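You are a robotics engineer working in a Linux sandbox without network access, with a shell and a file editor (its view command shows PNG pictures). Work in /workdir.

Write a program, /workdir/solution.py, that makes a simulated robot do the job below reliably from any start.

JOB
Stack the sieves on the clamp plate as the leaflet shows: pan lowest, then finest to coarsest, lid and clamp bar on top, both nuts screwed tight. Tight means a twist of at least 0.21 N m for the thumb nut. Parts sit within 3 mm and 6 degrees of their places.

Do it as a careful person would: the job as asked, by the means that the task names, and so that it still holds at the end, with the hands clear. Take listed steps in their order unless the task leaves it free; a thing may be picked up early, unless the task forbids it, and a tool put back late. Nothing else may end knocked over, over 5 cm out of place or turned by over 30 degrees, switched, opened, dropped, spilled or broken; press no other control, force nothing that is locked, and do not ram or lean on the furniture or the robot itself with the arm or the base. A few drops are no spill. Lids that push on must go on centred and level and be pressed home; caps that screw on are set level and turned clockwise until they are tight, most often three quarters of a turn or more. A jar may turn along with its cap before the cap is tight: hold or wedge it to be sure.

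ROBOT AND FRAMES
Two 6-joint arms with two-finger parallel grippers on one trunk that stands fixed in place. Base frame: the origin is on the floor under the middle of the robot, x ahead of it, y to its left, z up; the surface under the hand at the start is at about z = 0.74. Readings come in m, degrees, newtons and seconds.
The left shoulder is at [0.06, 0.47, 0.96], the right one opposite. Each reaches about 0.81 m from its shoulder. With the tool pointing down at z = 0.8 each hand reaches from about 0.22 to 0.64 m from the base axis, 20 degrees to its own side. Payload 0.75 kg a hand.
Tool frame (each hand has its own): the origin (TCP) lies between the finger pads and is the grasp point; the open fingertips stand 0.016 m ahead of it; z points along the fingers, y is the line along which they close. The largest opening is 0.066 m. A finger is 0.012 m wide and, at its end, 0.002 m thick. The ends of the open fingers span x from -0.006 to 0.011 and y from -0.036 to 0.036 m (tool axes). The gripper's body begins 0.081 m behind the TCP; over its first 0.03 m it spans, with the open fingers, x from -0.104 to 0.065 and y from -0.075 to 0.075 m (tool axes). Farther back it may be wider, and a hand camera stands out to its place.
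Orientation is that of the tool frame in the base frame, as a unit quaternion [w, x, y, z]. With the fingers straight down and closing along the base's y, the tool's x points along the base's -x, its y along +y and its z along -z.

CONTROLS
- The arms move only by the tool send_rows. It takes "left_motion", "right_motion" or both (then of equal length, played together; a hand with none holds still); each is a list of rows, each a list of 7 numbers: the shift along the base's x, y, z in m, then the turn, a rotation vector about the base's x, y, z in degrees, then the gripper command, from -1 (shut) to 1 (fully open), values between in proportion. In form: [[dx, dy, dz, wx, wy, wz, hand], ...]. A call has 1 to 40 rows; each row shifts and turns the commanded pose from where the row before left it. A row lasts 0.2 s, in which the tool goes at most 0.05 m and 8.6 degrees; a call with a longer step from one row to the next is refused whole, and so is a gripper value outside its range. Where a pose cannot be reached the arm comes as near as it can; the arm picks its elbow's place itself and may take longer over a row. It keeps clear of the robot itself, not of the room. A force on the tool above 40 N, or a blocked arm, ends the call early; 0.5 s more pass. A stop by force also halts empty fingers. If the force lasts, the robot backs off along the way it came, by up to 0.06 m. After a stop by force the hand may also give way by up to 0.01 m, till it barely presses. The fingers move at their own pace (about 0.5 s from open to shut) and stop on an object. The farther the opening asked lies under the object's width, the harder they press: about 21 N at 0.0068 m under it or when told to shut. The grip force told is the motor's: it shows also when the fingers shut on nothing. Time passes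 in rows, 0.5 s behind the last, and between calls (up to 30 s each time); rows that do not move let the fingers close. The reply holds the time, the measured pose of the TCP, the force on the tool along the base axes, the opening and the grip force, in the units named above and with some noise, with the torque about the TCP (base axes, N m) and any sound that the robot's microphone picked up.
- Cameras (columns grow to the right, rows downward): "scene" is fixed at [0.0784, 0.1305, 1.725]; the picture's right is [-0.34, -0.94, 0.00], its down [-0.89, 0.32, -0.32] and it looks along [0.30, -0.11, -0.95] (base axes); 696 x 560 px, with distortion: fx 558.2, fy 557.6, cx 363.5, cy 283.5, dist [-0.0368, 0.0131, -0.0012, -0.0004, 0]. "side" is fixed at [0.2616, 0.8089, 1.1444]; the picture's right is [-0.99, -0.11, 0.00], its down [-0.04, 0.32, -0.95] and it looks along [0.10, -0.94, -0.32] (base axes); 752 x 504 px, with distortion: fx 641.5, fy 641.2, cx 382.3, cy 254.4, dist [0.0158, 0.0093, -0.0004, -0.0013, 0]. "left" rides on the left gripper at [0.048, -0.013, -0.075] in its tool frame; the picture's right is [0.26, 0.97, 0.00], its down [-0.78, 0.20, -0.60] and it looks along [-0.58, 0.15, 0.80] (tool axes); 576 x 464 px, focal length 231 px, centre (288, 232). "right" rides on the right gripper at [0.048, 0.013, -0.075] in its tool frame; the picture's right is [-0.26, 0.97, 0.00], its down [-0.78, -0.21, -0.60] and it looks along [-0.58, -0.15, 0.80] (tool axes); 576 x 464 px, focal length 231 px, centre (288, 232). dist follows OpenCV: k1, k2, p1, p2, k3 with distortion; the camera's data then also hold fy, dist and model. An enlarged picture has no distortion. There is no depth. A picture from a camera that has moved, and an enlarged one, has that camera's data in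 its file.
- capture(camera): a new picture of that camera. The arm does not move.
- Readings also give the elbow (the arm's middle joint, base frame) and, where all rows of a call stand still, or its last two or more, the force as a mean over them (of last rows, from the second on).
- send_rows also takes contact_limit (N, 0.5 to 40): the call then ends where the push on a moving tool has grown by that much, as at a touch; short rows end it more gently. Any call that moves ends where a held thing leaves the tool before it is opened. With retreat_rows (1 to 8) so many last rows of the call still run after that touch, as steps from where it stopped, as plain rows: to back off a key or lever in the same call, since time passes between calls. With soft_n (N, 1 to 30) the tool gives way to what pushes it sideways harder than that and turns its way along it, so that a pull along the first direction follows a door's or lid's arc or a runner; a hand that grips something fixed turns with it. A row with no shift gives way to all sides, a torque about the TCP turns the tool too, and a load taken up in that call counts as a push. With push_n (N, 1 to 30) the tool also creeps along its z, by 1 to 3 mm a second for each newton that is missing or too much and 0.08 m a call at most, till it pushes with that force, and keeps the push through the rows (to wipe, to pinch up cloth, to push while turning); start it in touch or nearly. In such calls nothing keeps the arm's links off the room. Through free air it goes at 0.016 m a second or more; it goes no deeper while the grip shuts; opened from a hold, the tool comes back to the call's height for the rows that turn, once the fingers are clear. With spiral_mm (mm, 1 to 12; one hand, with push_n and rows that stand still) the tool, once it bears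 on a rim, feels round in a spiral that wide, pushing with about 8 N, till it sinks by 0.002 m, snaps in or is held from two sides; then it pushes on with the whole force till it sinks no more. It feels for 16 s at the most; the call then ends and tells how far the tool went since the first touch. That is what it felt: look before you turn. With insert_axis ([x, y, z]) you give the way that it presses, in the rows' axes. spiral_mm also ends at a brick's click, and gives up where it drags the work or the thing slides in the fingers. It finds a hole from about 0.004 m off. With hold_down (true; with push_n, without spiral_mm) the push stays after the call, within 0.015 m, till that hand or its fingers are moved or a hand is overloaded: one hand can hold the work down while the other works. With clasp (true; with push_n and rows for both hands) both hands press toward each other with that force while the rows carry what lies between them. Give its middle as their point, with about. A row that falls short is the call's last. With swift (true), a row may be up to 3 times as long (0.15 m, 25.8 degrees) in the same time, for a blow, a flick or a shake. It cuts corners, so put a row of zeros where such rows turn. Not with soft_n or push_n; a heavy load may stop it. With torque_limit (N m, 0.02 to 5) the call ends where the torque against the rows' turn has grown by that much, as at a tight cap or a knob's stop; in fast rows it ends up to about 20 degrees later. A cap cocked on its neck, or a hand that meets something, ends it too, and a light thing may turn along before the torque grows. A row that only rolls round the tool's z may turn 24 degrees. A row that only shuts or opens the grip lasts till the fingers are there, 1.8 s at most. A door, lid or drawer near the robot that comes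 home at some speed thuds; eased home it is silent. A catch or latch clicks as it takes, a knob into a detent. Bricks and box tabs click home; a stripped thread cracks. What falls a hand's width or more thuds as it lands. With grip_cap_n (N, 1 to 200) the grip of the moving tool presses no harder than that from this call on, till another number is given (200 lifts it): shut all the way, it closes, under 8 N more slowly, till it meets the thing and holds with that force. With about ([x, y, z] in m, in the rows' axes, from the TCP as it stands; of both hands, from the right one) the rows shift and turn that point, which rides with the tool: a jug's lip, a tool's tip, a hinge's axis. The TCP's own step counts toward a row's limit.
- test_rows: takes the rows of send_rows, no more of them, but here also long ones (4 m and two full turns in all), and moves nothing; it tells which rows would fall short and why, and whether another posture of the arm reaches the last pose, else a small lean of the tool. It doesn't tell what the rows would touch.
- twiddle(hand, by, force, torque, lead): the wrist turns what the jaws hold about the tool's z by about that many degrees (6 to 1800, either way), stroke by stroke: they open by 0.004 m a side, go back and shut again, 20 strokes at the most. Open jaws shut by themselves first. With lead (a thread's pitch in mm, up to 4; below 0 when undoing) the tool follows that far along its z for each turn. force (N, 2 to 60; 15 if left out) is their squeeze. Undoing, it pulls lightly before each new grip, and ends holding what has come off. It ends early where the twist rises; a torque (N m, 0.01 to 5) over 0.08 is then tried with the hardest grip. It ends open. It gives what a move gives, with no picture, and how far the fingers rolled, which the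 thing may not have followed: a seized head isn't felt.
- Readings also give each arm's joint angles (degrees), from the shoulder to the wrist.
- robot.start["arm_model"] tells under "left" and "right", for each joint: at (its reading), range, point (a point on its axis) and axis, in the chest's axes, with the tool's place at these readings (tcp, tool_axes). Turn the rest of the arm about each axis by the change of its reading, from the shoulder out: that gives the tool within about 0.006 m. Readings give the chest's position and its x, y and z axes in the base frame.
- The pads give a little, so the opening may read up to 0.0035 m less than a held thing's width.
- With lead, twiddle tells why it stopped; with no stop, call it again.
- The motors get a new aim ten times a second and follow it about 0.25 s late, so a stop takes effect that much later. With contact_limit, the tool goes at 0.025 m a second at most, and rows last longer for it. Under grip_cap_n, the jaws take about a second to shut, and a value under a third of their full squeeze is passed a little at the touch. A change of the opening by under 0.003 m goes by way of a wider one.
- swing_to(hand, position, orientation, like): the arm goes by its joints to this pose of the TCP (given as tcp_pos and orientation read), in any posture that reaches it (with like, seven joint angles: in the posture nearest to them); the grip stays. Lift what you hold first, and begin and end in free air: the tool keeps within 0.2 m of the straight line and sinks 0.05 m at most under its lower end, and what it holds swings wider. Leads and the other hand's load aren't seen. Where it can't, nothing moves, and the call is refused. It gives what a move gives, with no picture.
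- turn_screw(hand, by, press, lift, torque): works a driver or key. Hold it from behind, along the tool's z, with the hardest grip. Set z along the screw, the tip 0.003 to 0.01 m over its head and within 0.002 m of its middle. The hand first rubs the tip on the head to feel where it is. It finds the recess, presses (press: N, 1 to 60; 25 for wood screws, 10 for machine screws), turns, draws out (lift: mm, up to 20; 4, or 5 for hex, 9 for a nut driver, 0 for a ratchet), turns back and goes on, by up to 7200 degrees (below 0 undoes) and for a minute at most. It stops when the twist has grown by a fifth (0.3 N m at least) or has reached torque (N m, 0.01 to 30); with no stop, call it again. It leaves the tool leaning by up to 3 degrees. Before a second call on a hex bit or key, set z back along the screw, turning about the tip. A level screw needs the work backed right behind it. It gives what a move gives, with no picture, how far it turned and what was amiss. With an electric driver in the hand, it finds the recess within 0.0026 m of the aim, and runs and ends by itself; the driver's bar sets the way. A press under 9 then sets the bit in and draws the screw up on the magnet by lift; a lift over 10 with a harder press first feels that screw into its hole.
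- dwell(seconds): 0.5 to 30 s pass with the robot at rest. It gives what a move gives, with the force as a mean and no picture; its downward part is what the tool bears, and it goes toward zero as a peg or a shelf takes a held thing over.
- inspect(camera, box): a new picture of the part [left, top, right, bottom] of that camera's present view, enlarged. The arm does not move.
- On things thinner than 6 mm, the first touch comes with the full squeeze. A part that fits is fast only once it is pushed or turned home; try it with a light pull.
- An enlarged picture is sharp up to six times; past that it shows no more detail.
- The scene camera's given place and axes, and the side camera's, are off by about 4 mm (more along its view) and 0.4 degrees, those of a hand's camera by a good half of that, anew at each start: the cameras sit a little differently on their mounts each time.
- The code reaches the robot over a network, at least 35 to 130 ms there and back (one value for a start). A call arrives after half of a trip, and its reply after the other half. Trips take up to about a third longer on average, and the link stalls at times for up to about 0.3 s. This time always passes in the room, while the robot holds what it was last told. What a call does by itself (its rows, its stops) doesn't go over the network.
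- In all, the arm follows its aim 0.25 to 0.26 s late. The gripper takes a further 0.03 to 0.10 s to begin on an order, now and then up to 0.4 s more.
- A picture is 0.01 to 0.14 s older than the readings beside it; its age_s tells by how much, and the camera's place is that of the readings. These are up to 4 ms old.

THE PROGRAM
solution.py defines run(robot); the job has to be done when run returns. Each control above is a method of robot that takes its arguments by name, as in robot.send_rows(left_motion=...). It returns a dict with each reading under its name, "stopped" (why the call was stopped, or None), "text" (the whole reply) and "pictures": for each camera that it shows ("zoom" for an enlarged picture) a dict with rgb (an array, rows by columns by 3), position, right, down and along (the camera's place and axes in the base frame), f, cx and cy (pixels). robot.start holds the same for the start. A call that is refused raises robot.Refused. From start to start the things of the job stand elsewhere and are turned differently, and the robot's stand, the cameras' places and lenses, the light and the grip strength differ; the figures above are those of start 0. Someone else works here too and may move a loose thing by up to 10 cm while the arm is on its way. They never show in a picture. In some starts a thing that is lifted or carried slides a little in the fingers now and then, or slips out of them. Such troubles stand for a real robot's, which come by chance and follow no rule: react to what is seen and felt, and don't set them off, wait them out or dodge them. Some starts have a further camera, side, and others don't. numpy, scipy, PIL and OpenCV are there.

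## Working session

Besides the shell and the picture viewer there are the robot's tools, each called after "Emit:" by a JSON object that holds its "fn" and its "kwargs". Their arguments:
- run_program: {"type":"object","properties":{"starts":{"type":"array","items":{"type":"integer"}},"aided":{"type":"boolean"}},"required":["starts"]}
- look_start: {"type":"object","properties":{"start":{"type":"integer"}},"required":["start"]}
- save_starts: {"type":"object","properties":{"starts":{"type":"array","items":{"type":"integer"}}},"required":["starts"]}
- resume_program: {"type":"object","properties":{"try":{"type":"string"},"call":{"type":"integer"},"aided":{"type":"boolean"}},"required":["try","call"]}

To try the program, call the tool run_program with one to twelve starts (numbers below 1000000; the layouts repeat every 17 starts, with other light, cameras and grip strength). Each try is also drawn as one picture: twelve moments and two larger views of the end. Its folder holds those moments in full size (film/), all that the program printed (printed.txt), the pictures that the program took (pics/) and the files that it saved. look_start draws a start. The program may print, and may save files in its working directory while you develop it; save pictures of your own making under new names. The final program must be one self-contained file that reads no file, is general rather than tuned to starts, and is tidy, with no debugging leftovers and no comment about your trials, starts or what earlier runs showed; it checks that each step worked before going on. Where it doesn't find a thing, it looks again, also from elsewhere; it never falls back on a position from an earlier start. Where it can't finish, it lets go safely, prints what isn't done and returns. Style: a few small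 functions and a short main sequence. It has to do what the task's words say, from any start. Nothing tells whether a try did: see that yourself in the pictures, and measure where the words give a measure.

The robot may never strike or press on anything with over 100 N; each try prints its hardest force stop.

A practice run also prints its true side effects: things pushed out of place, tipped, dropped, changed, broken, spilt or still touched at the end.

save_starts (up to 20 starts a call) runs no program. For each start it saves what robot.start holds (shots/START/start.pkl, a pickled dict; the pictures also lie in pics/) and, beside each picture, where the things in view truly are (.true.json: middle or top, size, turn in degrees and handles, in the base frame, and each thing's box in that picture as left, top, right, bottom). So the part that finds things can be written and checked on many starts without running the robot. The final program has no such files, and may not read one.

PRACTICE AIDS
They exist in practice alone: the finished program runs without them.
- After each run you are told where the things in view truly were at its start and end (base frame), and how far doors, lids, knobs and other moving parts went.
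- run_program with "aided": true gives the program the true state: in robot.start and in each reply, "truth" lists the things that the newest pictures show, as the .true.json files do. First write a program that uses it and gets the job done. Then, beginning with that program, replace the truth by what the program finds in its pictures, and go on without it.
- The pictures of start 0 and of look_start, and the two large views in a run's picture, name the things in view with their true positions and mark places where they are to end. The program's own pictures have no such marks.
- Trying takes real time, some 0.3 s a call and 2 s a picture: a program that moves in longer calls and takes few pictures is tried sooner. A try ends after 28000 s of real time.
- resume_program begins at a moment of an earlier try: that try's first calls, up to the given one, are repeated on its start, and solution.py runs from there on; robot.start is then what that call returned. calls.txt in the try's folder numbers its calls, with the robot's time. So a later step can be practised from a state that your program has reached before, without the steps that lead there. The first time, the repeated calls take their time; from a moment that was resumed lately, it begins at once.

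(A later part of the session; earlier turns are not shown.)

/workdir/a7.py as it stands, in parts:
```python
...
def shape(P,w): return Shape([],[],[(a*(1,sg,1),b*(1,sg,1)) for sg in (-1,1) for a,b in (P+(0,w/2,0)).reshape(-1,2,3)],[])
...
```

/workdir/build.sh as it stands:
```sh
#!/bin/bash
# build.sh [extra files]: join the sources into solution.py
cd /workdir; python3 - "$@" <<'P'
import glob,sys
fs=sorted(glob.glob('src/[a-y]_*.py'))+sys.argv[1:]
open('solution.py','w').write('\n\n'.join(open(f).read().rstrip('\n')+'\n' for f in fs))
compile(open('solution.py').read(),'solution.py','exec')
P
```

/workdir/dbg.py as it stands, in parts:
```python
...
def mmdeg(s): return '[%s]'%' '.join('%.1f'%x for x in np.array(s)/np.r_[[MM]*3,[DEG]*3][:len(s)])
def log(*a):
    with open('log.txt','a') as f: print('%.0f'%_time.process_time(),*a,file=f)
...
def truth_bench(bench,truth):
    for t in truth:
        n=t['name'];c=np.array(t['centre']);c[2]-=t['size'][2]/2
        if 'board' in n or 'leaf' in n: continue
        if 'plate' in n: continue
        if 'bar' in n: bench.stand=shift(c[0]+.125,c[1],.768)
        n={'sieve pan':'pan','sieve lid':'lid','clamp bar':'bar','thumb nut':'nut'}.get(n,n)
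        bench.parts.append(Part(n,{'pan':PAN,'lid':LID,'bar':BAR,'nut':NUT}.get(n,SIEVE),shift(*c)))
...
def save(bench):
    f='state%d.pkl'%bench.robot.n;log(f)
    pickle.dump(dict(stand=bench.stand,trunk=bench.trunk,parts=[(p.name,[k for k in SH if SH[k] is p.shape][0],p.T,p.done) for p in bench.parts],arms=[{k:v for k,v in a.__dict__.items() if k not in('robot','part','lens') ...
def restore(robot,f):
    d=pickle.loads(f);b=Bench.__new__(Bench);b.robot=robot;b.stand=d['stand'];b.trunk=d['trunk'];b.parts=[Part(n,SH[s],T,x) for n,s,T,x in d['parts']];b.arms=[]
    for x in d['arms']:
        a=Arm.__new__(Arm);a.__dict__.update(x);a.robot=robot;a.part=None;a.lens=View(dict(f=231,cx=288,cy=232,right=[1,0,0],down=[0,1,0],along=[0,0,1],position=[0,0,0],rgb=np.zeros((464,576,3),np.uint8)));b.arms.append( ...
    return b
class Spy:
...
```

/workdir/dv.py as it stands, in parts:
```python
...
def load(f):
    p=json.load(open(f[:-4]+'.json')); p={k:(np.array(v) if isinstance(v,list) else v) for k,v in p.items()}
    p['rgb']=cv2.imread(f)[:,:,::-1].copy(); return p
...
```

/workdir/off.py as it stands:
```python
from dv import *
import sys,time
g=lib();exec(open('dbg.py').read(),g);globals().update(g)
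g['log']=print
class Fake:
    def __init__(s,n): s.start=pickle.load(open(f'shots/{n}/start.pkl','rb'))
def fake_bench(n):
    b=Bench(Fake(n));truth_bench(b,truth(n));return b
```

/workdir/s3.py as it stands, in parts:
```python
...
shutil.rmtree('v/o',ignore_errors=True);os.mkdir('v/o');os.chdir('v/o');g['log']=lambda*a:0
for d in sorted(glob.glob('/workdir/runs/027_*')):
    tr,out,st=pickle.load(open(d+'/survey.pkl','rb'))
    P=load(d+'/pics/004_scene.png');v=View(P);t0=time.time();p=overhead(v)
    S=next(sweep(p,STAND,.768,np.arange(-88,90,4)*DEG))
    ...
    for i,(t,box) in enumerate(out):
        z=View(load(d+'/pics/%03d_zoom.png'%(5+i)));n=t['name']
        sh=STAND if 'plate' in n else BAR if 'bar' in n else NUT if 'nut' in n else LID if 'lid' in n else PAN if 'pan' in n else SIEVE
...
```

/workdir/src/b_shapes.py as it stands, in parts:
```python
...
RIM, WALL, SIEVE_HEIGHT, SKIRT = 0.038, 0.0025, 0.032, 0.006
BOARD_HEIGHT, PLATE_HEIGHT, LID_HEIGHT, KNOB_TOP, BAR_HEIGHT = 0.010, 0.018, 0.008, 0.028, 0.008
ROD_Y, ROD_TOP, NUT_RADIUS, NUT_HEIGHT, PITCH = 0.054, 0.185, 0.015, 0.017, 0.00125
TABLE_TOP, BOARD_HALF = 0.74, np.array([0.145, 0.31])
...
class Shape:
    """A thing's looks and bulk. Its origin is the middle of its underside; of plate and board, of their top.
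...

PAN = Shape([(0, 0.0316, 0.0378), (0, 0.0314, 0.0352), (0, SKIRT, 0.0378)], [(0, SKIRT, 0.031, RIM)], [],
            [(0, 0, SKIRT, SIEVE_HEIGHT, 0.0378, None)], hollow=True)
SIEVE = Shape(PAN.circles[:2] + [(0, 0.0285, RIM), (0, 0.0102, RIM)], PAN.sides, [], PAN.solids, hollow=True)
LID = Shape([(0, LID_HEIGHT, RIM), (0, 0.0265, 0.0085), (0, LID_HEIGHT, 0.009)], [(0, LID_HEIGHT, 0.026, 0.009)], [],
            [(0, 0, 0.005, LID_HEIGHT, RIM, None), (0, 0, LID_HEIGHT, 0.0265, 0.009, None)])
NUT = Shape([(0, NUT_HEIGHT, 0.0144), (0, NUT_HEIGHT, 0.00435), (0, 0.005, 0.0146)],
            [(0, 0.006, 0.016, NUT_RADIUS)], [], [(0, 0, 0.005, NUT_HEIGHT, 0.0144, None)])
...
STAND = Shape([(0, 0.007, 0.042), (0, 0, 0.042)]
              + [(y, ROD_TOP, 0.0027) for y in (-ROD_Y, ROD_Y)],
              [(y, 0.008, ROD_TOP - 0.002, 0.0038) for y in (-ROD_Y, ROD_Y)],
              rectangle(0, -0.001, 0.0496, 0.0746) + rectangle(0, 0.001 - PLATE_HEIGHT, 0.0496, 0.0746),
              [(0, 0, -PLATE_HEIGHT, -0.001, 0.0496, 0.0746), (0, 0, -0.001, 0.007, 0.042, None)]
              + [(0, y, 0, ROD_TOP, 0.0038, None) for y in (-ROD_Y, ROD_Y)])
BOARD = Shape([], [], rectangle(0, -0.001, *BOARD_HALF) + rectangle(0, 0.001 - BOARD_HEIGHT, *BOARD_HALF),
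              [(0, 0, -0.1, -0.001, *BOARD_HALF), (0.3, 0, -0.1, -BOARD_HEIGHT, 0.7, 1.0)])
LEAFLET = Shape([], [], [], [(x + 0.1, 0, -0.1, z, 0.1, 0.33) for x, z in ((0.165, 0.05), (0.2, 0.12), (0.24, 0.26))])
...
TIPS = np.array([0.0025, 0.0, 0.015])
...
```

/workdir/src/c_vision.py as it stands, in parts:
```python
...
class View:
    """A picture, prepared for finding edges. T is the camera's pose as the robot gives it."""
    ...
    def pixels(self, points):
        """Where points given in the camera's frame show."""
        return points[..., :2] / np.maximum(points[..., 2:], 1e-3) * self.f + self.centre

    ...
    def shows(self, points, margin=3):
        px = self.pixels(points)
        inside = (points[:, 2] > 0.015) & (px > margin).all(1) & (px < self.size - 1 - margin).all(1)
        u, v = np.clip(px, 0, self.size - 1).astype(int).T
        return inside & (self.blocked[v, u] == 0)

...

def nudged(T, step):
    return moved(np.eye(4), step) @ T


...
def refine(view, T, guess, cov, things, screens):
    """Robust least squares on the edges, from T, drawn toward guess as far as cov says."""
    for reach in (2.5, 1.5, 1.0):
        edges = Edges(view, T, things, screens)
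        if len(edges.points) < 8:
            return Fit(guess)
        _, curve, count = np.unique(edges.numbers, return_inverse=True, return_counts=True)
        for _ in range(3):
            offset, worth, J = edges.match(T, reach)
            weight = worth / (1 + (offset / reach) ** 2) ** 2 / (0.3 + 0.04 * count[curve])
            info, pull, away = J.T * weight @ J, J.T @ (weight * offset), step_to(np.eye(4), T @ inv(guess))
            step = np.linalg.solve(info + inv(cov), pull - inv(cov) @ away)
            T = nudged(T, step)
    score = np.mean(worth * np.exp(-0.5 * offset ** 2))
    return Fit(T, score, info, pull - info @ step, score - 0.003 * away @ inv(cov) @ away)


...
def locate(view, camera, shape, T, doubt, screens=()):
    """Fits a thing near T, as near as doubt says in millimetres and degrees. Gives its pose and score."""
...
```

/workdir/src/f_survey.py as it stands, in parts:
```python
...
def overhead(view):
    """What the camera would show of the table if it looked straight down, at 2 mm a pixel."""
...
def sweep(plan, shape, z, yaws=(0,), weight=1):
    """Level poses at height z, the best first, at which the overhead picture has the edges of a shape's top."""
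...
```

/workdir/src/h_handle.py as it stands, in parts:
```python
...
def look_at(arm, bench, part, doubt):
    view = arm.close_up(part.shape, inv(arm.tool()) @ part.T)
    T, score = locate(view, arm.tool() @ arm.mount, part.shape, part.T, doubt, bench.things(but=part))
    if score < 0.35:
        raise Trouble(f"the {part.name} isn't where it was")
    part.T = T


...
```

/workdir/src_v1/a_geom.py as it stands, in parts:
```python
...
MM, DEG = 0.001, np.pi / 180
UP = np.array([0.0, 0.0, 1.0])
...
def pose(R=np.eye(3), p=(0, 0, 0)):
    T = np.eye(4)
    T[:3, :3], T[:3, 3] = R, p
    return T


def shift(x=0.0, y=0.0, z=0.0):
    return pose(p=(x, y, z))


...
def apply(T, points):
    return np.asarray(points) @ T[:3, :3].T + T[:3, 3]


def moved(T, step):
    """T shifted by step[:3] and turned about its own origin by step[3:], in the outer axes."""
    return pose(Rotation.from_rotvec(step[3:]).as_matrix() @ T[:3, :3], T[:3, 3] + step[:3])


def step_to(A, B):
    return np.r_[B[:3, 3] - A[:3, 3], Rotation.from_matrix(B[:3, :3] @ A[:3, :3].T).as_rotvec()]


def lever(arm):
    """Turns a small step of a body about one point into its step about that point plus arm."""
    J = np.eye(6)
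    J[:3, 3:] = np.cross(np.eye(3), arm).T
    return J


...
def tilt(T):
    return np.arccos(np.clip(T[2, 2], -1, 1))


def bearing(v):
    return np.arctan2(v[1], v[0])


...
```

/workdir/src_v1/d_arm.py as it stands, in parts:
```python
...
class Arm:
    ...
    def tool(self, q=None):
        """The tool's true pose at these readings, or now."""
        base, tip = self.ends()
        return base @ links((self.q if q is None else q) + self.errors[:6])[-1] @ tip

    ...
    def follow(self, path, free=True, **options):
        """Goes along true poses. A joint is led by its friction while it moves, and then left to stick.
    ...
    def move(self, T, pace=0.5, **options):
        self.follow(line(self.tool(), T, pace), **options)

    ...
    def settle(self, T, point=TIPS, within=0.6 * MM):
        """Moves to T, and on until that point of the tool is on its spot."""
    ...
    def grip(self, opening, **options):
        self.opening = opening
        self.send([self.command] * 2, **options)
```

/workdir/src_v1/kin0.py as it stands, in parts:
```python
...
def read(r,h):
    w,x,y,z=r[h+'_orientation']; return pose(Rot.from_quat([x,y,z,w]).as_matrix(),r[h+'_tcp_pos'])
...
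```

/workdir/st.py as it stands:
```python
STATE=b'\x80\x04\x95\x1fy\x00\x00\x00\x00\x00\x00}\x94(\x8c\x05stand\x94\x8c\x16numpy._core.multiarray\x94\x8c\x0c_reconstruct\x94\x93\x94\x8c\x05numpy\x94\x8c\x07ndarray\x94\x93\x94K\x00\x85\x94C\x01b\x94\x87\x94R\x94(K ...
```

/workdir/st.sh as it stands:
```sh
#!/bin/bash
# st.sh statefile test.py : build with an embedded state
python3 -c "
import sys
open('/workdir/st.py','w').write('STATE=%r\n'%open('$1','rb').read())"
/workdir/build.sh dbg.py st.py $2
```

View /workdir/v/m.jpg

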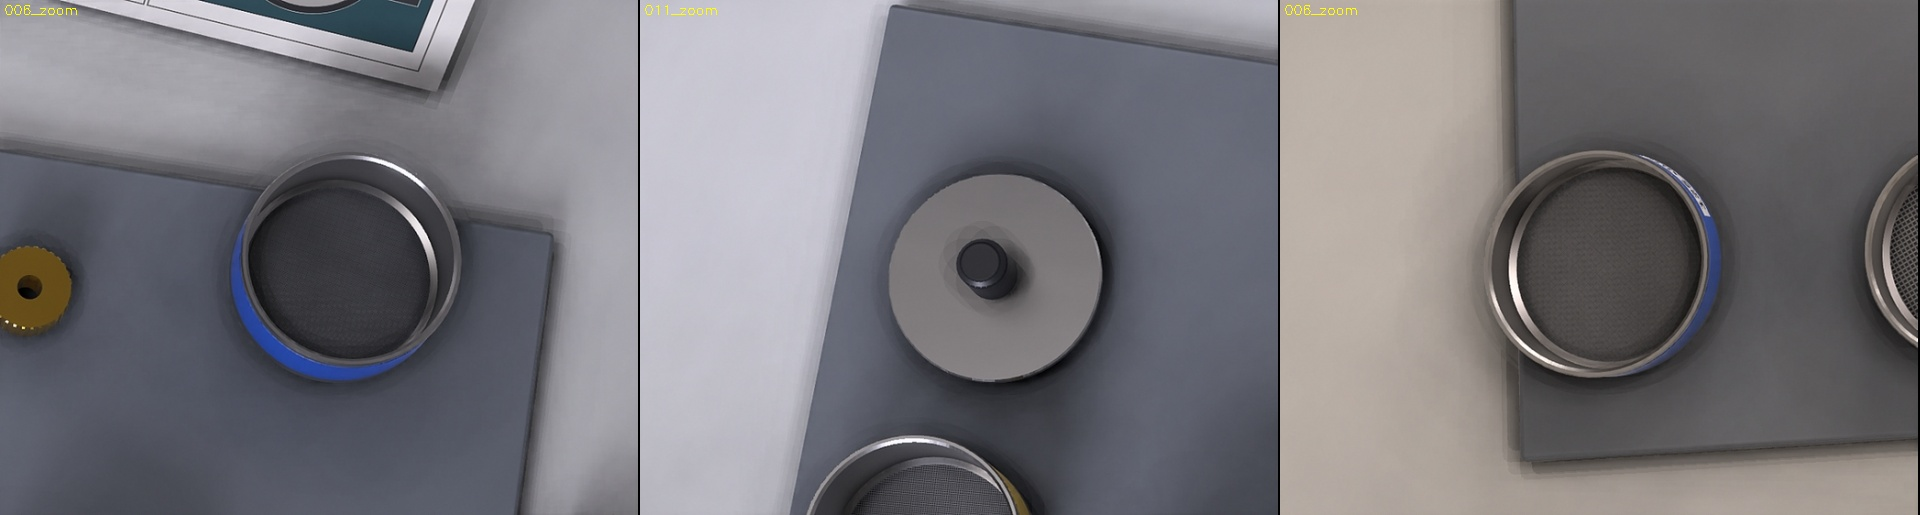

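```bash
cd /workdir && sed -i 's/ + rectangle(0, 0.001 - BOARD_HEIGHT, \*BOARD_HALF),/,/; s/\[(0, 0, -0.1, -0.001, \*BOARD_HALF)/[(0, 0, -0.1, 0, *BOARD_HALF)/; s/rectangle(0, -0.001, \*BOARD_HALF)/rectangle(0, 0, *BOARD_HALF)/' src/b_shapes.py && cat > s4.py <<'E'
from off import *
import itertools,os,shutil
shutil.rmtree('v/o',ignore_errors=True);os.mkdir('v/o');os.chdir('v/o');g['log']=lambda*a:0
res=[]
for d in sorted(glob.glob('/workdir/runs/027_*')):
    tr,out,st=pickle.load(open(d+'/survey.pkl','rb'))
    P=load(d+'/pics/004_scene.png');v=View(P);t0=time.time();p=overhead(v)
    S=next(sweep(p,STAND,.768,np.arange(-88,90,4)*DEG))
    S,ss=locate(v,v.T,STAND,S,((4,4,.1),(.05,.05,3)))
    bar=[t for t in tr if 'bar' in t['name']][0]['centre'];St=shift(bar[0]+.125,bar[1],.768)
    W=St@inv(S);o=[]
    C=list(itertools.islice(sweep(p,PAN,.748),9))+list(itertools.islice(sweep(p,NUT,.745),3))
    for i,(t,box) in enumerate(out):
        z=View(load(d+'/pics/%03d_zoom.png'%(5+i)));n=t['name']
        if 'bar' in n: continue
        T=min(C[9:] if 'nut' in n else C[:9],key=lambda T:norm(T[:2,3]-t['centre'][:2]))
        r=[]
        for sh in ([NUT] if 'nut' in n else [PAN,SIEVE,LID]):
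            T0=T.copy()
            if sh is LID:
                ray=T[:3,3]+.032*UP-v.T[:3,3];T0[:3,3]+=ray*(-.024/ray[2])*(1,1,0)
            r.append(locate(z,v.T,sh,T0,((4,4,4),20 if sh is NUT else 10),[(STAND,S)]))
        F,s=r[0 if len(r)==1 or 'pan' in n else 2 if 'lid' in n else 1];res.append((d,i,t,F,v.T,W));F=W@F
        o.append('%s %s %s %.0f/%.0f'%(n.replace('sieve','').replace('thumb','').strip(),'/'.join('%.0f'%(100*s) for _,s in r),np.round((apply(F,(0,0,t['size'][2]/2))-t['centre'])/MM).astype(int),tilt(F)/DEG,t['tilt']))
    print(d[-7:],'; '.join(o),'%.0fs'%(time.time()-t0))
pickle.dump(res,open('/workdir/v/res.pkl','wb'))
E
python3 s4.py
```

```text
start10 pan 75/69/61 [ 0  0 -7] 1/0; finest 84/79/45 [ 0 -1 -4] 1/0; fine 47/46/31 [-1  0 -2] 4/15; medium 80/80/63 [ 0  0 -6] 1/0; coarse 84/84/71 [ 0 -1 -6] 0/0; coarsest 79/75/68 [ 1  0 -9] 2/0; lid 37/37/42 [ 2 -7 39] 13/11; nut 51 [ 6  6 29] 11/17; nut 67 [ 0  0 -4] 2/0 7s
start11 pan 73/73/55 [ 1 -1 -4] 1/0; finest 74/76/54 [ 2  0 -3] 1/0; fine 80/79/55 [ 2 -1 -4] 1/0; medium 81/78/63 [ 1  0 -3] 1/0; coarse 75/79/71 [ 2  0 -3] 1/0; coarsest 79/80/58 [ 1  0 -3] 1/0; lid 31/35/67 [0 0 0] 2/3; nut 56 [-2  7 18] 10/15; nut 77 [ 2 -1 -4] 1/0 8s
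start12 pan 58/59/50 [ 0 -1  1] 6/12; finest 74/73/49 [ 4  0 -7] 2/0; fine 62/61/48 [ 1 -1 -3] 6/12; medium 73/78/58 [ 2  0 -4] 1/0; coarse 75/79/65 [ 3  1 -7] 1/0; coarsest 74/76/60 [ 3  1 -6] 1/0; lid 37/38/78 [ 2  0 -3] 0/0; nut 60 [1 0 6] 4/0; nut 62 [1 3 4] 2/0 9s
start13 pan 82/70/61 [ 2  0 -4] 1/0; finest 78/77/51 [ 2  0 -5] 1/0; fine 39/39/27 [0 1 4] 5/16; medium 80/80/70 [ 2  1 -8] 1/0; coarse 62/58/51 [1 0 4] 8/11; coarsest 81/79/70 [ 2  0 -7] 1/0; lid 24/32/49 [-2 -3  8] 6/11; nut 54 [-7  4 25] 12/16; nut 70 [1 0 4] 2/0 9s
start14 pan 74/73/51 [1 0 6] 8/0; finest 72/77/50 [ 0 -1  3] 1/0; fine 71/73/49 [-1  0  6] 2/0; medium 80/80/63 [ 1  0 -3] 2/0; coarse 75/71/63 [-2 -1  1] 3/10; coarsest 74/77/64 [ 1  1 -3] 2/0; lid 42/44/82 [ 1 -1 -1] 1/0; nut 72 [ 2 -1 -3] 1/0; nut 68 [-1  0  6] 1/0 8s
start15 pan 45/50/40 [-3 -6  7] 5/11; finest 30/33/26 [-2 -1  3] 5/17; fine 76/75/61 [ 3  0 -7] 3/0; medium 78/78/55 [-1  0 -2] 1/0; coarse 76/75/65 [ 3 -1 -2] 4/3; coarsest 78/78/60 [ 0  0 -2] 1/0; lid 35/38/80 [ 0  2 -3] 1/0; nut 86 [ 0 -2  3] 1/0; nut 56 [2 0 3] 1/0 8s
_start4 pan 69/72/56 [2 0 1] 5/0; finest 77/78/48 [-1 -1  0] 1/0; fine 36/41/35 [-3  3  2] 3/15; medium 84/81/76 [ 2  1 -3] 5/10; coarse 74/81/68 [ 1 -2 -2] 1/0; coarsest 77/79/64 [ 3 -1 -4] 1/0; lid 41/36/76 [ 3 -2 -2] 0/0; nut 70 [-2  1  3] 0/0; nut 57 [0 2 3] 0/0 7s
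_start5 pan 76/69/53 [-2 -1  4] 1/0; finest 79/75/46 [-2 -3  7] 2/0; fine 77/74/58 [-2 -2  3] 4/0; medium 79/80/58 [-2 -1  5] 1/0; coarse 76/81/66 [-2 -2  7] 1/0; coarsest 78/78/61 [-1  0  4] 1/0; lid 34/35/76 [ 2  2 -1] 1/0; nut 67 [-4 -1  8] 7/15; nut 69 [ 2 -3 -1] 1/0 8s
_start6 pan 73/72/44 [-1  1  4] 1/0; finest 47/48/43 [ 1 -2 -1] 4/9; fine 74/73/51 [ 0 -1  2] 1/0; medium 62/61/63 [-1  0 -2] 3/13; coarse 75/78/66 [0 0 2] 1/0; coarsest 80/75/56 [0 0 0] 1/0; lid 28/37/74 [ 2  0 -6] 1/0; nut 75 [ 1 -3 -2] 1/0; nut 71 [ 1 -3 -2] 0/0 9s
_start7 pan 60/57/57 [-6 -1 25] 11/12; finest 65/63/41 [-2  0  7] 0/0; fine 75/74/52 [-1  0  2] 1/0; medium 47/39/50 [-2  1  5] 4/11; coarse 74/74/67 [-1 -1  5] 0/0; coarsest 78/80/61 [0 0 3] 1/0; lid 26/27/34 [ 0 -1  6] 6/15; nut 73 [ 0 -2 -2] 1/0; nut 68 [-2  1  6] 1/0 7s
_start8 pan 78/66/57 [0 0 0] 1/0; finest 79/76/50 [ 1 -3  2] 1/9; fine 64/52/47 [ 0 -1  2] 3/12; medium 82/83/62 [ 0  1 -1] 1/0; coarse 76/76/75 [ 0  0 -5] 4/0; coarsest 84/82/71 [ 0  1 -2] 1/0; lid 34/35/80 [ 0  1 -1] 0/0; nut 85 [ 1  0 -1] 5/0; nut 77 [1 0 6] 8/0 8s
_start9 pan 74/66/54 [ 0  1 -4] 1/0; finest 57/45/45 [ 0 -1 11] 9/9; fine 77/77/40 [ 2 -1 -1] 0/0; medium 79/80/64 [-1  0 -3] 1/0; coarse 80/80/68 [ 2  0 -5] 1/0; coarsest 79/82/57 [ 0  1 -3] 1/0; lid 36/37/81 [ 0  2 -4] 1/0; nut 50 [-3 -9 27] 13/47; nut 69 [ 3  1 -4] 2/0 8s
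```

```bash
cd /workdir && python3 - <<'E'
p='src/c_vision.py';s=open(p).read()
s=s.replace('''def nudged(T, step):
    return moved(np.eye(4), step) @ T
''','''def nudged(T, step):
    return moved(T, lever(T[:3, 3]) @ step)
''')
s=s.replace('''            info, pull, away = J.T * weight @ J, J.T @ (weight * offset), step_to(np.eye(4), T @ inv(guess))
''','''            info, pull, away = J.T * weight @ J, J.T @ (weight * offset), lever(-guess[:3, 3]) @ step_to(guess, T)
''')
open(p,'w').write(s)
p='src/f_survey.py';s=open(p).read()
s+='''

def postures(bench, shape, top):
    """Poses in which a part may rest with the middle of its top there: level, or tipped over the board's edge."""
    spot = apply(inv(bench.board), top[:3, 3])[:2]
    out = bench.board[:3, :2] @ (spot - np.clip(spot, 0.015 - BOARD_HALF, BOARD_HALF - 0.015))
    tilts = [0] if not 0 < norm(out) < 0.06 else [0, 16, 32, 47] if shape is NUT else [0, 13]
    axis = np.cross(UP, out) / (norm(out) + 1e-9)
    return [moved(top, np.r_[0, 0, 0, axis * a * DEG]) @ shift(z=-shape.solids[0][3]) for a in tilts]
'''
open(p,'w').write(s)
p='s4.py';s=open(p).read()
s=s.replace("T0=T.copy()","T0=T@shift(z=.017 if sh is NUT else .032)").replace("*(1,1,0)","")
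s=s.replace("r.append(locate(z,v.T,sh,T0,((4,4,4),20 if sh is NUT else 10),[(STAND,S)]))","r.append(max((locate(z,v.T,sh,X,(4,5),[(STAND,S)]) for X in postures(b,sh,T0)),key=lambda x:x[1]))")
s=s.replace("    W=St@inv(S)","    class b: board=next(T for T in sweep(p,BOARD,.75,np.arange(-10,11,1)*DEG) if norm((T-S)[:2,3])<.2)\n    W=St@inv(S)")
open(p,'w').write(s)
E
python3 s4.py | tr ';' '\n' | grep -v '/0\( [0-9]*s\)\?$'; python3 s4.py | tr ';' '\n' | grep  ' [3-9]/0\| [0-9][0-9]/0'
```

```text
 fine 72/69/50 [ 0  0 -3] 16/15
 lid 36/38/78 [ 1  0 -1] 11/11
 nut 76 [1 0 1] 17/17
 lid 34/39/67 [0 0 0] 2/3
 nut 77 [1 1 1] 16/15
start12 pan 72/73/62 [ 0 -1  4] 14/12
 fine 76/73/55 [ 3 -1 -7] 12/12
 fine 72/71/50 [ 3 -1 -5] 16/16
 coarse 77/77/71 [ 2 -1 -4] 12/11
 lid 30/31/62 [ 0 -2  0] 11/11
 nut 76 [0 0 0] 14/16
 coarse 78/76/71 [0 0 3] 11/10
start15 pan 76/62/58 [ 0  0 -2] 12/11
 finest 72/74/44 [ 3  0 -2] 17/17
 coarse 77/75/66 [ 3 -1 -2] 4/3
 fine 72/71/57 [-1 -1 -3] 16/15
 medium 85/82/75 [ 2  1 -4] 5/10
 nut 84 [-2 -2  6] 16/15
 finest 74/71/45 [ 1 -2  0] 9/9
 medium 74/78/68 [-1  1  2] 14/13
_start7 pan 76/79/59 [-1  1 -3] 10/12
 medium 77/72/56 [-1  0  2] 12/11
 lid 30/32/67 [ 0  0 -1] 14/15
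 finest 82/80/51 [ 1 -2  3] 9/9
 fine 83/77/66 [ 0 -1  0] 13/12
 finest 76/76/46 [2 0 0] 10/9
 nut 79 [ 0 -2  0] 47/47
start10 pan 77/71/61 [-1  1  0] 10/0
start11 pan 77/79/55 [ 4 -1 -8] 11/0
 nut 62 [1 0 4] 4/0
 coarsest 75/77/65 [ 1  1 -5] 4/0
 fine 76/75/60 [ 3  0 -7] 3/0
_start4 pan 70/73/56 [ 3 -2 -3] 8/0
_start6 pan 72/72/44 [ 1 -2  1] 12/0
 coarse 77/77/77 [ 0  0 -6] 4/0
 nut 86 [ 1  1 -5] 5/0
 nut 92 [ 0  2 -7] 10/0 12s
```

```bash
cd /workdir && cat > s5.py <<'E'
from off import *
g['show']=lambda*a:0
res=pickle.load(open('v/res.pkl','rb'));ims=[]
for key,sh,rs,zs in(('pan',PAN,np.arange(28,41,.25),np.arange(0,34,.5)),('st sieve',SIEVE,np.arange(28,41,.25),np.arange(0,34,.5)),('lid',LID,np.arange(3,16,.25),np.arange(0,34,.5)),('lid',LID,np.arange(28,41,.25),np.arange(0,34,.5))):
  A=np.zeros((2,len(zs),len(rs)))
  for d,i,t,F,C,W in res:
    if key not in t['name'] or t['tilt']>0: continue
    z=View(load(d+'/pics/%03d_zoom.png'%(5+i)));h=sh.solids[0][3]
    T=shift(*apply(F,(0,0,h)))@shift(z=-h)
    s0=Shape(sh.circles[:1 if sh is LID else 2],[],[],sh.solids,sh.hollow)
    T,s=locate(z,C,s0,T,(4,.01))
    b=bearing((C-T)[:3,3])
    for k,a0 in enumerate((b,b+np.pi)):
        a=a0+np.linspace(-1.5,1.5,40);Z,R,a=np.meshgrid(zs*MM,rs*MM,a,indexing='ij')
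        P=np.stack([R*np.cos(a),R*np.sin(a),Z],-1);px=z.pixels(apply(inv(C)@T,P)).astype(np.float32).reshape(-1,40,2)
        m=np.sqrt((z.slope[0]**2+z.slope[1]**2).sum(2));m=m/(m+.1)
        A[k]+=cv2.remap(m,px,None,cv2.INTER_LINEAR).mean(1).reshape(len(zs),-1)
  for k in range(2):
    a=A[k];im=cv2.applyColorMap((255*(a-a.min())/np.ptp(a)).astype(np.uint8)[::-1],cv2.COLORMAP_INFERNO);ims.append(cv2.resize(im,None,fx=4,fy=8,interpolation=0))
    pk=np.argwhere((a==cv2.dilate(a,np.ones((5,5))))&(a>.55*a.max()))
    print(key,['near','far'][k],[(float(zs[i]),float(rs[j]),round(float(a[i,j]/a.max()),2)) for i,j in pk])
cv2.imwrite('v/m.png',np.hstack(ims))
E
python3 s5.py
```

```text
pan near [(4.0, 37.25, 0.69), (4.5, 33.0, 0.66), (8.0, 33.25, 0.66), (13.0, 33.25, 0.68), (13.5, 35.25, 0.67), (15.5, 38.0, 0.57), (21.0, 36.5, 0.73), (25.5, 35.0, 0.82), (29.0, 36.5, 0.92), (31.5, 36.5, 0.92), (32.0, 37.75, 1.0), (33.0, 36.5, 0.93)]
pan far [(6.0, 33.0, 0.68), (6.5, 35.5, 0.79), (25.0, 38.25, 0.79), (28.0, 37.0, 0.77), (30.5, 35.5, 0.92), (31.5, 37.75, 1.0), (32.0, 36.5, 0.91)]
st sieve near [(0.0, 33.0, 0.6), (5.5, 28.0, 0.71), (9.5, 28.0, 0.73), (11.0, 38.0, 0.87), (12.0, 29.5, 0.74), (18.5, 33.0, 0.84), (23.5, 30.0, 0.65), (25.0, 28.5, 0.66), (25.5, 36.25, 0.86), (28.5, 30.75, 0.64), (29.5, 32.25, 0.65), (30.5, 36.25, 0.87), (31.0, 35.25, 0.86), (31.5, 32.75, 0.65), (31.5, 37.75, 1.0), (33.0, 30.0, 0.66), (33.5, 32.0, 0.64), (33.5, 36.5, 0.91)]
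st sieve far [(0.0, 29.0, 0.59), (0.0, 31.25, 0.64), (2.5, 31.0, 0.64), (3.5, 28.0, 0.6), (6.0, 33.0, 0.91), (7.5, 30.0, 0.66), (7.5, 35.25, 0.82), (14.0, 28.75, 0.67), (18.5, 31.0, 0.6), (20.0, 28.0, 0.64), (22.5, 29.25, 0.6), (31.5, 35.25, 1.0), (31.5, 37.75, 0.88), (32.0, 36.5, 0.84)]
lid near [(11.0, 9.0, 0.99), (22.5, 6.75, 0.8), (27.0, 9.0, 1.0), (27.5, 7.25, 0.83)]
lid far [(25.0, 9.0, 1.0), (28.0, 7.25, 0.77)]
lid near [(0.0, 37.5, 0.56), (8.0, 38.0, 1.0)]
lid far [(8.0, 38.0, 1.0)]
```

View /workdir/v/m.png

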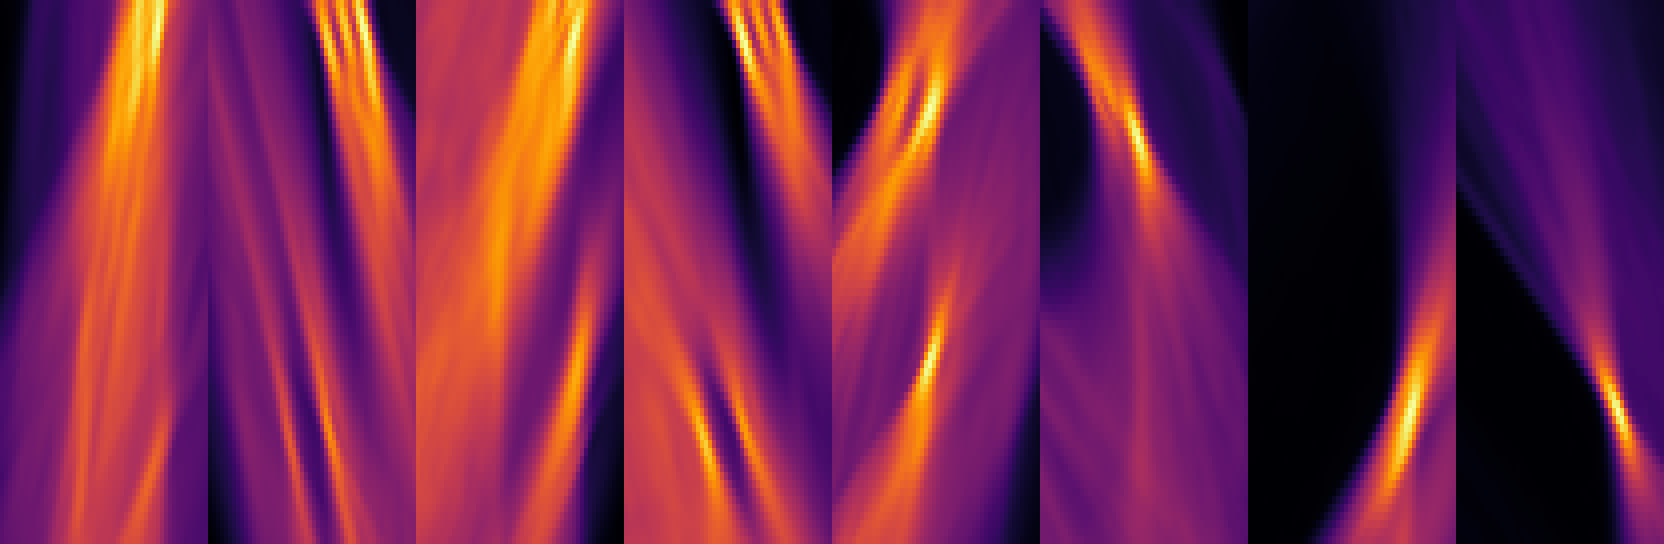

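```bash
cd /workdir && python3 - <<'E'
p='src/b_shapes.py';s=open(p).read()
i=s.index('PAN = Shape');j=s.index('NUT = Shape')
s=s[:i]+'''WALL_EDGES = [(0, 0.0316, 0.0378), (0, 0.0314, 0.0352), (0, 0.007, 0.0352), (0, 0.0064, 0.033)]
PAN = Shape(WALL_EDGES + [(0, SKIRT, 0.0378)], [(0, SKIRT, 0.031, RIM)], [],
            [(0, 0, SKIRT, SIEVE_HEIGHT, 0.0378, None)], hollow=True)
SIEVE = Shape(WALL_EDGES + [(0, 0.0285, RIM), (0, 0.0102, RIM)], PAN.sides, [], PAN.solids, hollow=True)
LID = Shape([(0, LID_HEIGHT, RIM), (0, 0.011, 0.009), (0, 0.026, 0.009), (0, 0.028, 0.00725)], [(0, 0.011, 0.026, 0.009)],
            [], [(0, 0, 0.005, LID_HEIGHT, RIM, None), (0, 0, LID_HEIGHT, 0.0262, 0.009, None)])
'''+s[j:]
s=s.replace("LID_HEIGHT, KNOB_TOP, BAR_HEIGHT = 0.010, 0.018, 0.008, 0.028, 0.008","LID_HEIGHT, BAR_HEIGHT = 0.010, 0.018, 0.008, 0.008")
open(p,'w').write(s)
E
python3 s4.py > v/s4.txt; tr ';' '\n' <v/s4.txt | grep -v '/0\( [0-9]*s\)\?$' | tr '\n' ';'; echo; tr ';' '\n' <v/s4.txt| grep  ' [3-9]/0\| [0-9][0-9]/0\|lid\|pan' | tr '\n' ';'
cat > s6.py <<'E'
from off import *
res=pickle.load(open('v/res.pkl','rb'));last=None
def band(view,T):
    a,z=np.meshgrid(np.arange(120)*3*DEG,np.linspace(.013,.026,6));P=np.c_[RIM*np.cos(a.ravel()),RIM*np.sin(a.ravel()),z.ravel()]
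    eye=inv(T)[:3,3];face=((eye-P)*P*(1,1,0)).sum(1)/RIM/norm(eye-P,axis=1)
    P=apply(T,P[face>.05]);P=P[view.shows(P)]
    if not len(P): return np.zeros((0,3))
    u,v=view.pixels(P).round().astype(int).T
    px=view.rgb[::4,::4].reshape(-1,3)+1.;white=np.median(px/px.mean(1,keepdims=True),0)
    return cv2.cvtColor((view.rgb[v,u]/white/255).astype(np.float32)[None],cv2.COLOR_RGB2HSV)[0]
if __name__=='__main__' or 1:
 for d,i,t,F,C,W in res:
    if 'sieve' not in t['name'] or 'lid' in t['name']: continue
    z=View(load(d+'/pics/%03d_zoom.png'%(5+i)));h=band(z,inv(C)@F);k=h[:,1]>.35
    if d!=last: print();last=d
    print('%s %d/%d h%.0f s%.2f'%(t['name'].replace('sieve','').strip(),k.sum(),len(k),np.median((h[k,0]+60)%360-60) if k.any() else -99,np.median(h[:,1]) if len(h) else 0),end='; ')
E
python3 s6.py
```

```text
 fine 71/71/43 [ 0  0 -3] 16/15; lid 28/29/80 [ 1  0 -3] 11/11; nut 76 [1 0 1] 17/17; lid 24/28/75 [ 0  0 -2] 2/3; nut 77 [1 1 1] 16/15;start12 pan 71/68/51 [ 2 -1 -4] 11/12; fine 74/75/48 [ 3 -1 -7] 12/12; fine 72/73/46 [ 2 -1 -4] 16/16; coarse 70/73/72 [ 2 -1 -4] 11/11; lid 24/25/71 [ 1 -1 -3] 11/11; nut 76 [0 0 0] 14/16; coarse 76/77/66 [0 0 4] 10/10;start15 pan 73/62/50 [ 0  0 -2] 11/11; finest 70/73/40 [ 3  0 -2] 17/17; coarse 74/72/61 [ 3 -1 -2] 4/3; fine 71/72/53 [-1 -1 -2] 16/15; medium 77/77/71 [ 3  0 -3] 9/10; nut 84 [-2 -2  6] 16/15; finest 69/67/41 [ 1 -2  1] 9/9; medium 71/76/67 [-1  1  2] 13/13;_start7 pan 76/75/48 [-2  0  3] 12/12; medium 69/71/50 [-1  0  2] 12/11; lid 23/23/70 [0 0 0] 14/15; finest 78/80/44 [ 1 -2  1] 10/9; fine 76/77/61 [ 0 -1  0] 13/12; finest 74/74/41 [ 2 -1  0] 10/9; nut 79 [ 0 -2  0] 47/47;
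start10 pan 76/70/50 [ 1  0 -2] 0/0; lid 28/29/80 [ 1  0 -3] 11/11;start11 pan 76/71/45 [ 0 -1  0] 1/0; lid 24/28/75 [ 0  0 -2] 2/3;start12 pan 71/68/51 [ 2 -1 -4] 11/12; lid 26/29/77 [ 2  0 -4] 0/0; nut 62 [1 0 4] 4/0;start13 pan 80/74/50 [ 2  0 -4] 1/0; lid 24/25/71 [ 1 -1 -3] 11/11;start14 pan 70/69/42 [0 0 4] 1/0; lid 30/34/83 [ 1  0 -3] 0/0;start15 pan 73/62/50 [ 0  0 -2] 11/11; lid 28/29/83 [ 0  2 -2] 1/0;_start4 pan 67/69/46 [ 2 -1 -3] 1/0; lid 30/31/85 [ 4 -1 -4] 1/0;_start5 pan 73/65/45 [-2 -1  5] 1/0; lid 25/28/79 [ 2  2 -1] 1/0;_start6 pan 71/70/36 [-1  1  4] 1/0; lid 25/24/83 [ 0  1 -1] 1/0;_start7 pan 76/75/48 [-2  0  3] 12/12; lid 23/23/70 [0 0 0] 14/15;_start8 pan 77/66/50 [0 0 0] 1/0; lid 26/29/79 [0 1 0] 0/0; nut 86 [ 1  1 -5] 5/0; nut 92 [ 0  2 -7] 10/0 13s;_start9 pan 71/61/48 [ 0  0 -3] 1/0; lid 28/30/85 [ 0  2 -4] 1/0;
pan 0/234 h-99 s0.03; finest 193/282 h226 s0.47; fine 226/324 h140 s0.58; medium 267/282 h43 s0.59; coarse 209/210 h19 s0.56; coarsest 198/234 h0 s0.42; 
pan 0/228 h-99 s0.10; finest 255/324 h224 s0.65; fine 158/294 h135 s0.36; medium 217/270 h42 s0.55; coarse 311/318 h22 s0.80; coarsest 300/312 h-1 s0.70; 
pan 0/180 h-99 s0.07; finest 293/312 h223 s0.66; fine 69/240 h142 s0.30; medium 218/306 h45 s0.50; coarse 263/312 h22 s0.76; coarsest 300/312 h-1 s0.69; 
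pan 0/288 h-99 s0.08; finest 232/306 h224 s0.56; fine 260/324 h142 s0.63; medium 281/301 h43 s0.57; coarse 250/318 h21 s0.57; coarsest 229/306 h-1 s0.52; 
pan 0/228 h-99 s0.03; finest 296/300 h224 s0.69; fine 61/294 h140 s0.24; medium 299/300 h45 s0.62; coarse 150/240 h19 s0.42; coarsest 278/282 h-1 s0.54; 
pan 0/306 h-99 s0.03; finest 287/318 h223 s0.73; fine 122/282 h136 s0.33; medium 321/324 h45 s0.80; coarse 229/272 h18 s0.52; coarsest 245/318 h-1 s0.57; 
pan 4/237 h27 s0.06; finest 250/318 h223 s0.69; fine 261/324 h141 s0.51; medium 90/91 h45 s0.54; coarse 235/318 h21 s0.65; coarsest 268/294 h-0 s0.67; 
pan 0/306 h-99 s0.02; finest 216/282 h224 s0.56; fine 192/258 h132 s0.40; medium 321/324 h45 s0.75; coarse 243/300 h21 s0.66; coarsest 254/318 h-1 s0.61; 
pan 0/240 h-99 s0.05; finest 237/336 h224 s0.61; fine 275/318 h140 s0.53; medium 276/276 h44 s0.56; coarse 318/318 h22 s0.80; coarsest 205/288 h-1 s0.59; 
pan 0/0 h-99 s0.00; finest 205/318 h226 s0.45; fine 188/306 h137 s0.42; medium 308/318 h45 s0.67; coarse 256/318 h24 s0.77; coarsest 305/312 h-2 s0.67; 
pan 0/312 h-99 s0.05; finest 150/228 h226 s0.46; fine 221/312 h140 s0.50; medium 262/318 h45 s0.72; coarse 237/282 h19 s0.61; coarsest 317/318 h-1 s0.63; 
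pan 3/312 h214 s0.02; finest 265/300 h225 s0.61; fine 103/198 h141 s0.35; medium 259/324 h45 s0.63; coarse 233/282 h20 s0.59; coarsest 262/324 h-2 s0.68; 
```

```bash
cd /workdir && python3 - <<'E'
p='dbg.py';s=open(p).read()
s=s.replace("bench.stand=shift(c[0]+.125,c[1],.768)","bench.stand=shift(c[0]+.125,c[1],.768);bench.board=bench.stand@shift(-.03,0,-.018)")
s=s.replace("b.trunk=d['trunk'];","b.trunk=d['trunk'];b.board=d.get('board',d['stand']@shift(-.03,0,-.018));b.eye=d.get('eye');")
s=s.replace("dict(stand=bench.stand,","dict(stand=bench.stand,board=bench.board,eye=bench.eye,")
open(p,'w').write(s)
E
cat > t7.py <<'E'
def rep(arm,tag,T):
    r=arm.reply;n=arm.name
    log(tag,mmdeg(step_to(T@pose(p=TIPS),arm.tool()@pose(p=TIPS))),'w',arm.width,r[n+'_finger_force'],'F',r[n+'_contact_force'],'M',r[n+'_moment'],'Mz %.3f'%(np.dot(r[n+'_moment'],arm.tool()[:3,2])/arm.tool()[2,2]),r['time_s'])
def peek(bench):
    r=bench.robot.inspect(camera='side',box=[190,150,400,300])
    log('   truth',[(t['name'][-5:],t['centre'],t['yaw'],t['tilt']) for t in r['truth'] if t['name'][-3:] in('nut','bar','ate') and t['centre'][2]>.84])
def run(robot):
    robot=Spy(robot);bench=restore(robot,STATE);arm=bench.arms[0];P=arm.P
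    n0,nut=[p for p in bench.parts if p.name=='nut'];T0=nut.T;peek(bench)
    for i in list(range(0,len(P),4))+list(range(0,len(P),4))[-2::-1]:
        arm.move(P[i],free=False);rep(arm,i,P[i]);look_at(arm,bench,nut,(2,1));log('  nut',mmdeg(step_to(T0,nut.T)),np.round(arm.q/DEG))
    for cap in (5,5,5,5,200,200,200,200):
        arm.settle(P[0],within=1.2*MM)
        arm.grip(0,grip_cap_n=cap);rep(arm,'shut',P[0])
        arm.follow(P[1:],free=False);rep(arm,cap,P[-1]);arm.grip(.04);peek(bench)
        P=shift(z=-PITCH*(len(P)-1)/72)@P
        arm.follow(P[::-1][2::2]);look_at(arm,bench,nut,(2,1));log('  nut',mmdeg(step_to(T0,nut.T)))
E
./st.sh runs/026_start0/state96.pkl t7.py; sed -n '549,553p' runs/026_start0/calls.txt | cut -c1-150
```

```text
549 917.3 s send_rows
550 922.6 s send_rows
551 924.2 s send_rows
552 925.3 s send_rows
553 932.9 s send_rows
```

Emit:
{"fn": "resume_program", "kwargs": {"try": "026_start0", "call": 551, "aided": true}}

```text
start 0: the program ran to its end; ended at 1110 s after 97 calls; force stops 0; side effects: none; picture: runs/028_start0/film.png
truly, at the start (base frame, m): sieve pan middle [0.299, 0.137, 0.764], turned 143.0 degrees; finest sieve middle [0.464, -0.305, 0.766], turned 178.0 degrees; fine sieve middle [0.372, -0.185, 0.766], turned -90.0 degrees; medium sieve middle [0.389, 0.273, 0.765], turned -144.0 degrees; coarse sieve middle [0.558, -0.238, 0.766], turned -85.0 degrees; coarsest sieve middle [0.489, 0.137, 0.766], turned -165.0 degrees; sieve lid middle [0.525, 0.257, 0.764], turned -17.0 degrees; clamp bar middle [0.362, -0.045, 0.763], turned -90.0 degrees; thumb nut middle [0.28, -0.287, 0.748], turned -66.0 degrees; thumb nut middle [0.269, -0.231, 0.748], turned 54.0 degrees; sieve clamp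 plate middle [0.487, -0.045, 0.851], turned -90.0 degrees; sieve kit board middle [0.457, -0.045, 0.749], turned -90.0 degrees
truly, at the end (base frame, m): sieve pan middle [0.486, -0.043, 0.785], turned 49.0 degrees; finest sieve middle [0.486, -0.044, 0.811], turned 11.0 degrees; fine sieve middle [0.486, -0.044, 0.837], turned 141.0 degrees; medium sieve middle [0.486, -0.044, 0.863], turned 92.0 degrees; coarse sieve middle [0.486, -0.044, 0.889], turned -66.0 degrees; coarsest sieve middle [0.487, -0.044, 0.915], turned 155.0 degrees; sieve lid middle [0.487, -0.045, 0.939], turned -76.0 degrees; clamp bar middle [0.486, -0.044, 0.938], turned -89.0 degrees; thumb nut middle [0.488, -0.097, 0.951], turned 171.0 degrees; thumb nut middle [0.486, 0.011, 0.954], turned 151.0 degrees; sieve clamp plate middle [0.487, -0.043, 0.851], turned -89.0 degrees; sieve kit board middle [0.457, -0.045, 0.749], turned -90.0 degrees; sieve leaflet middle [0.735, 0.001, 0.873], turned -95.0 degrees
```

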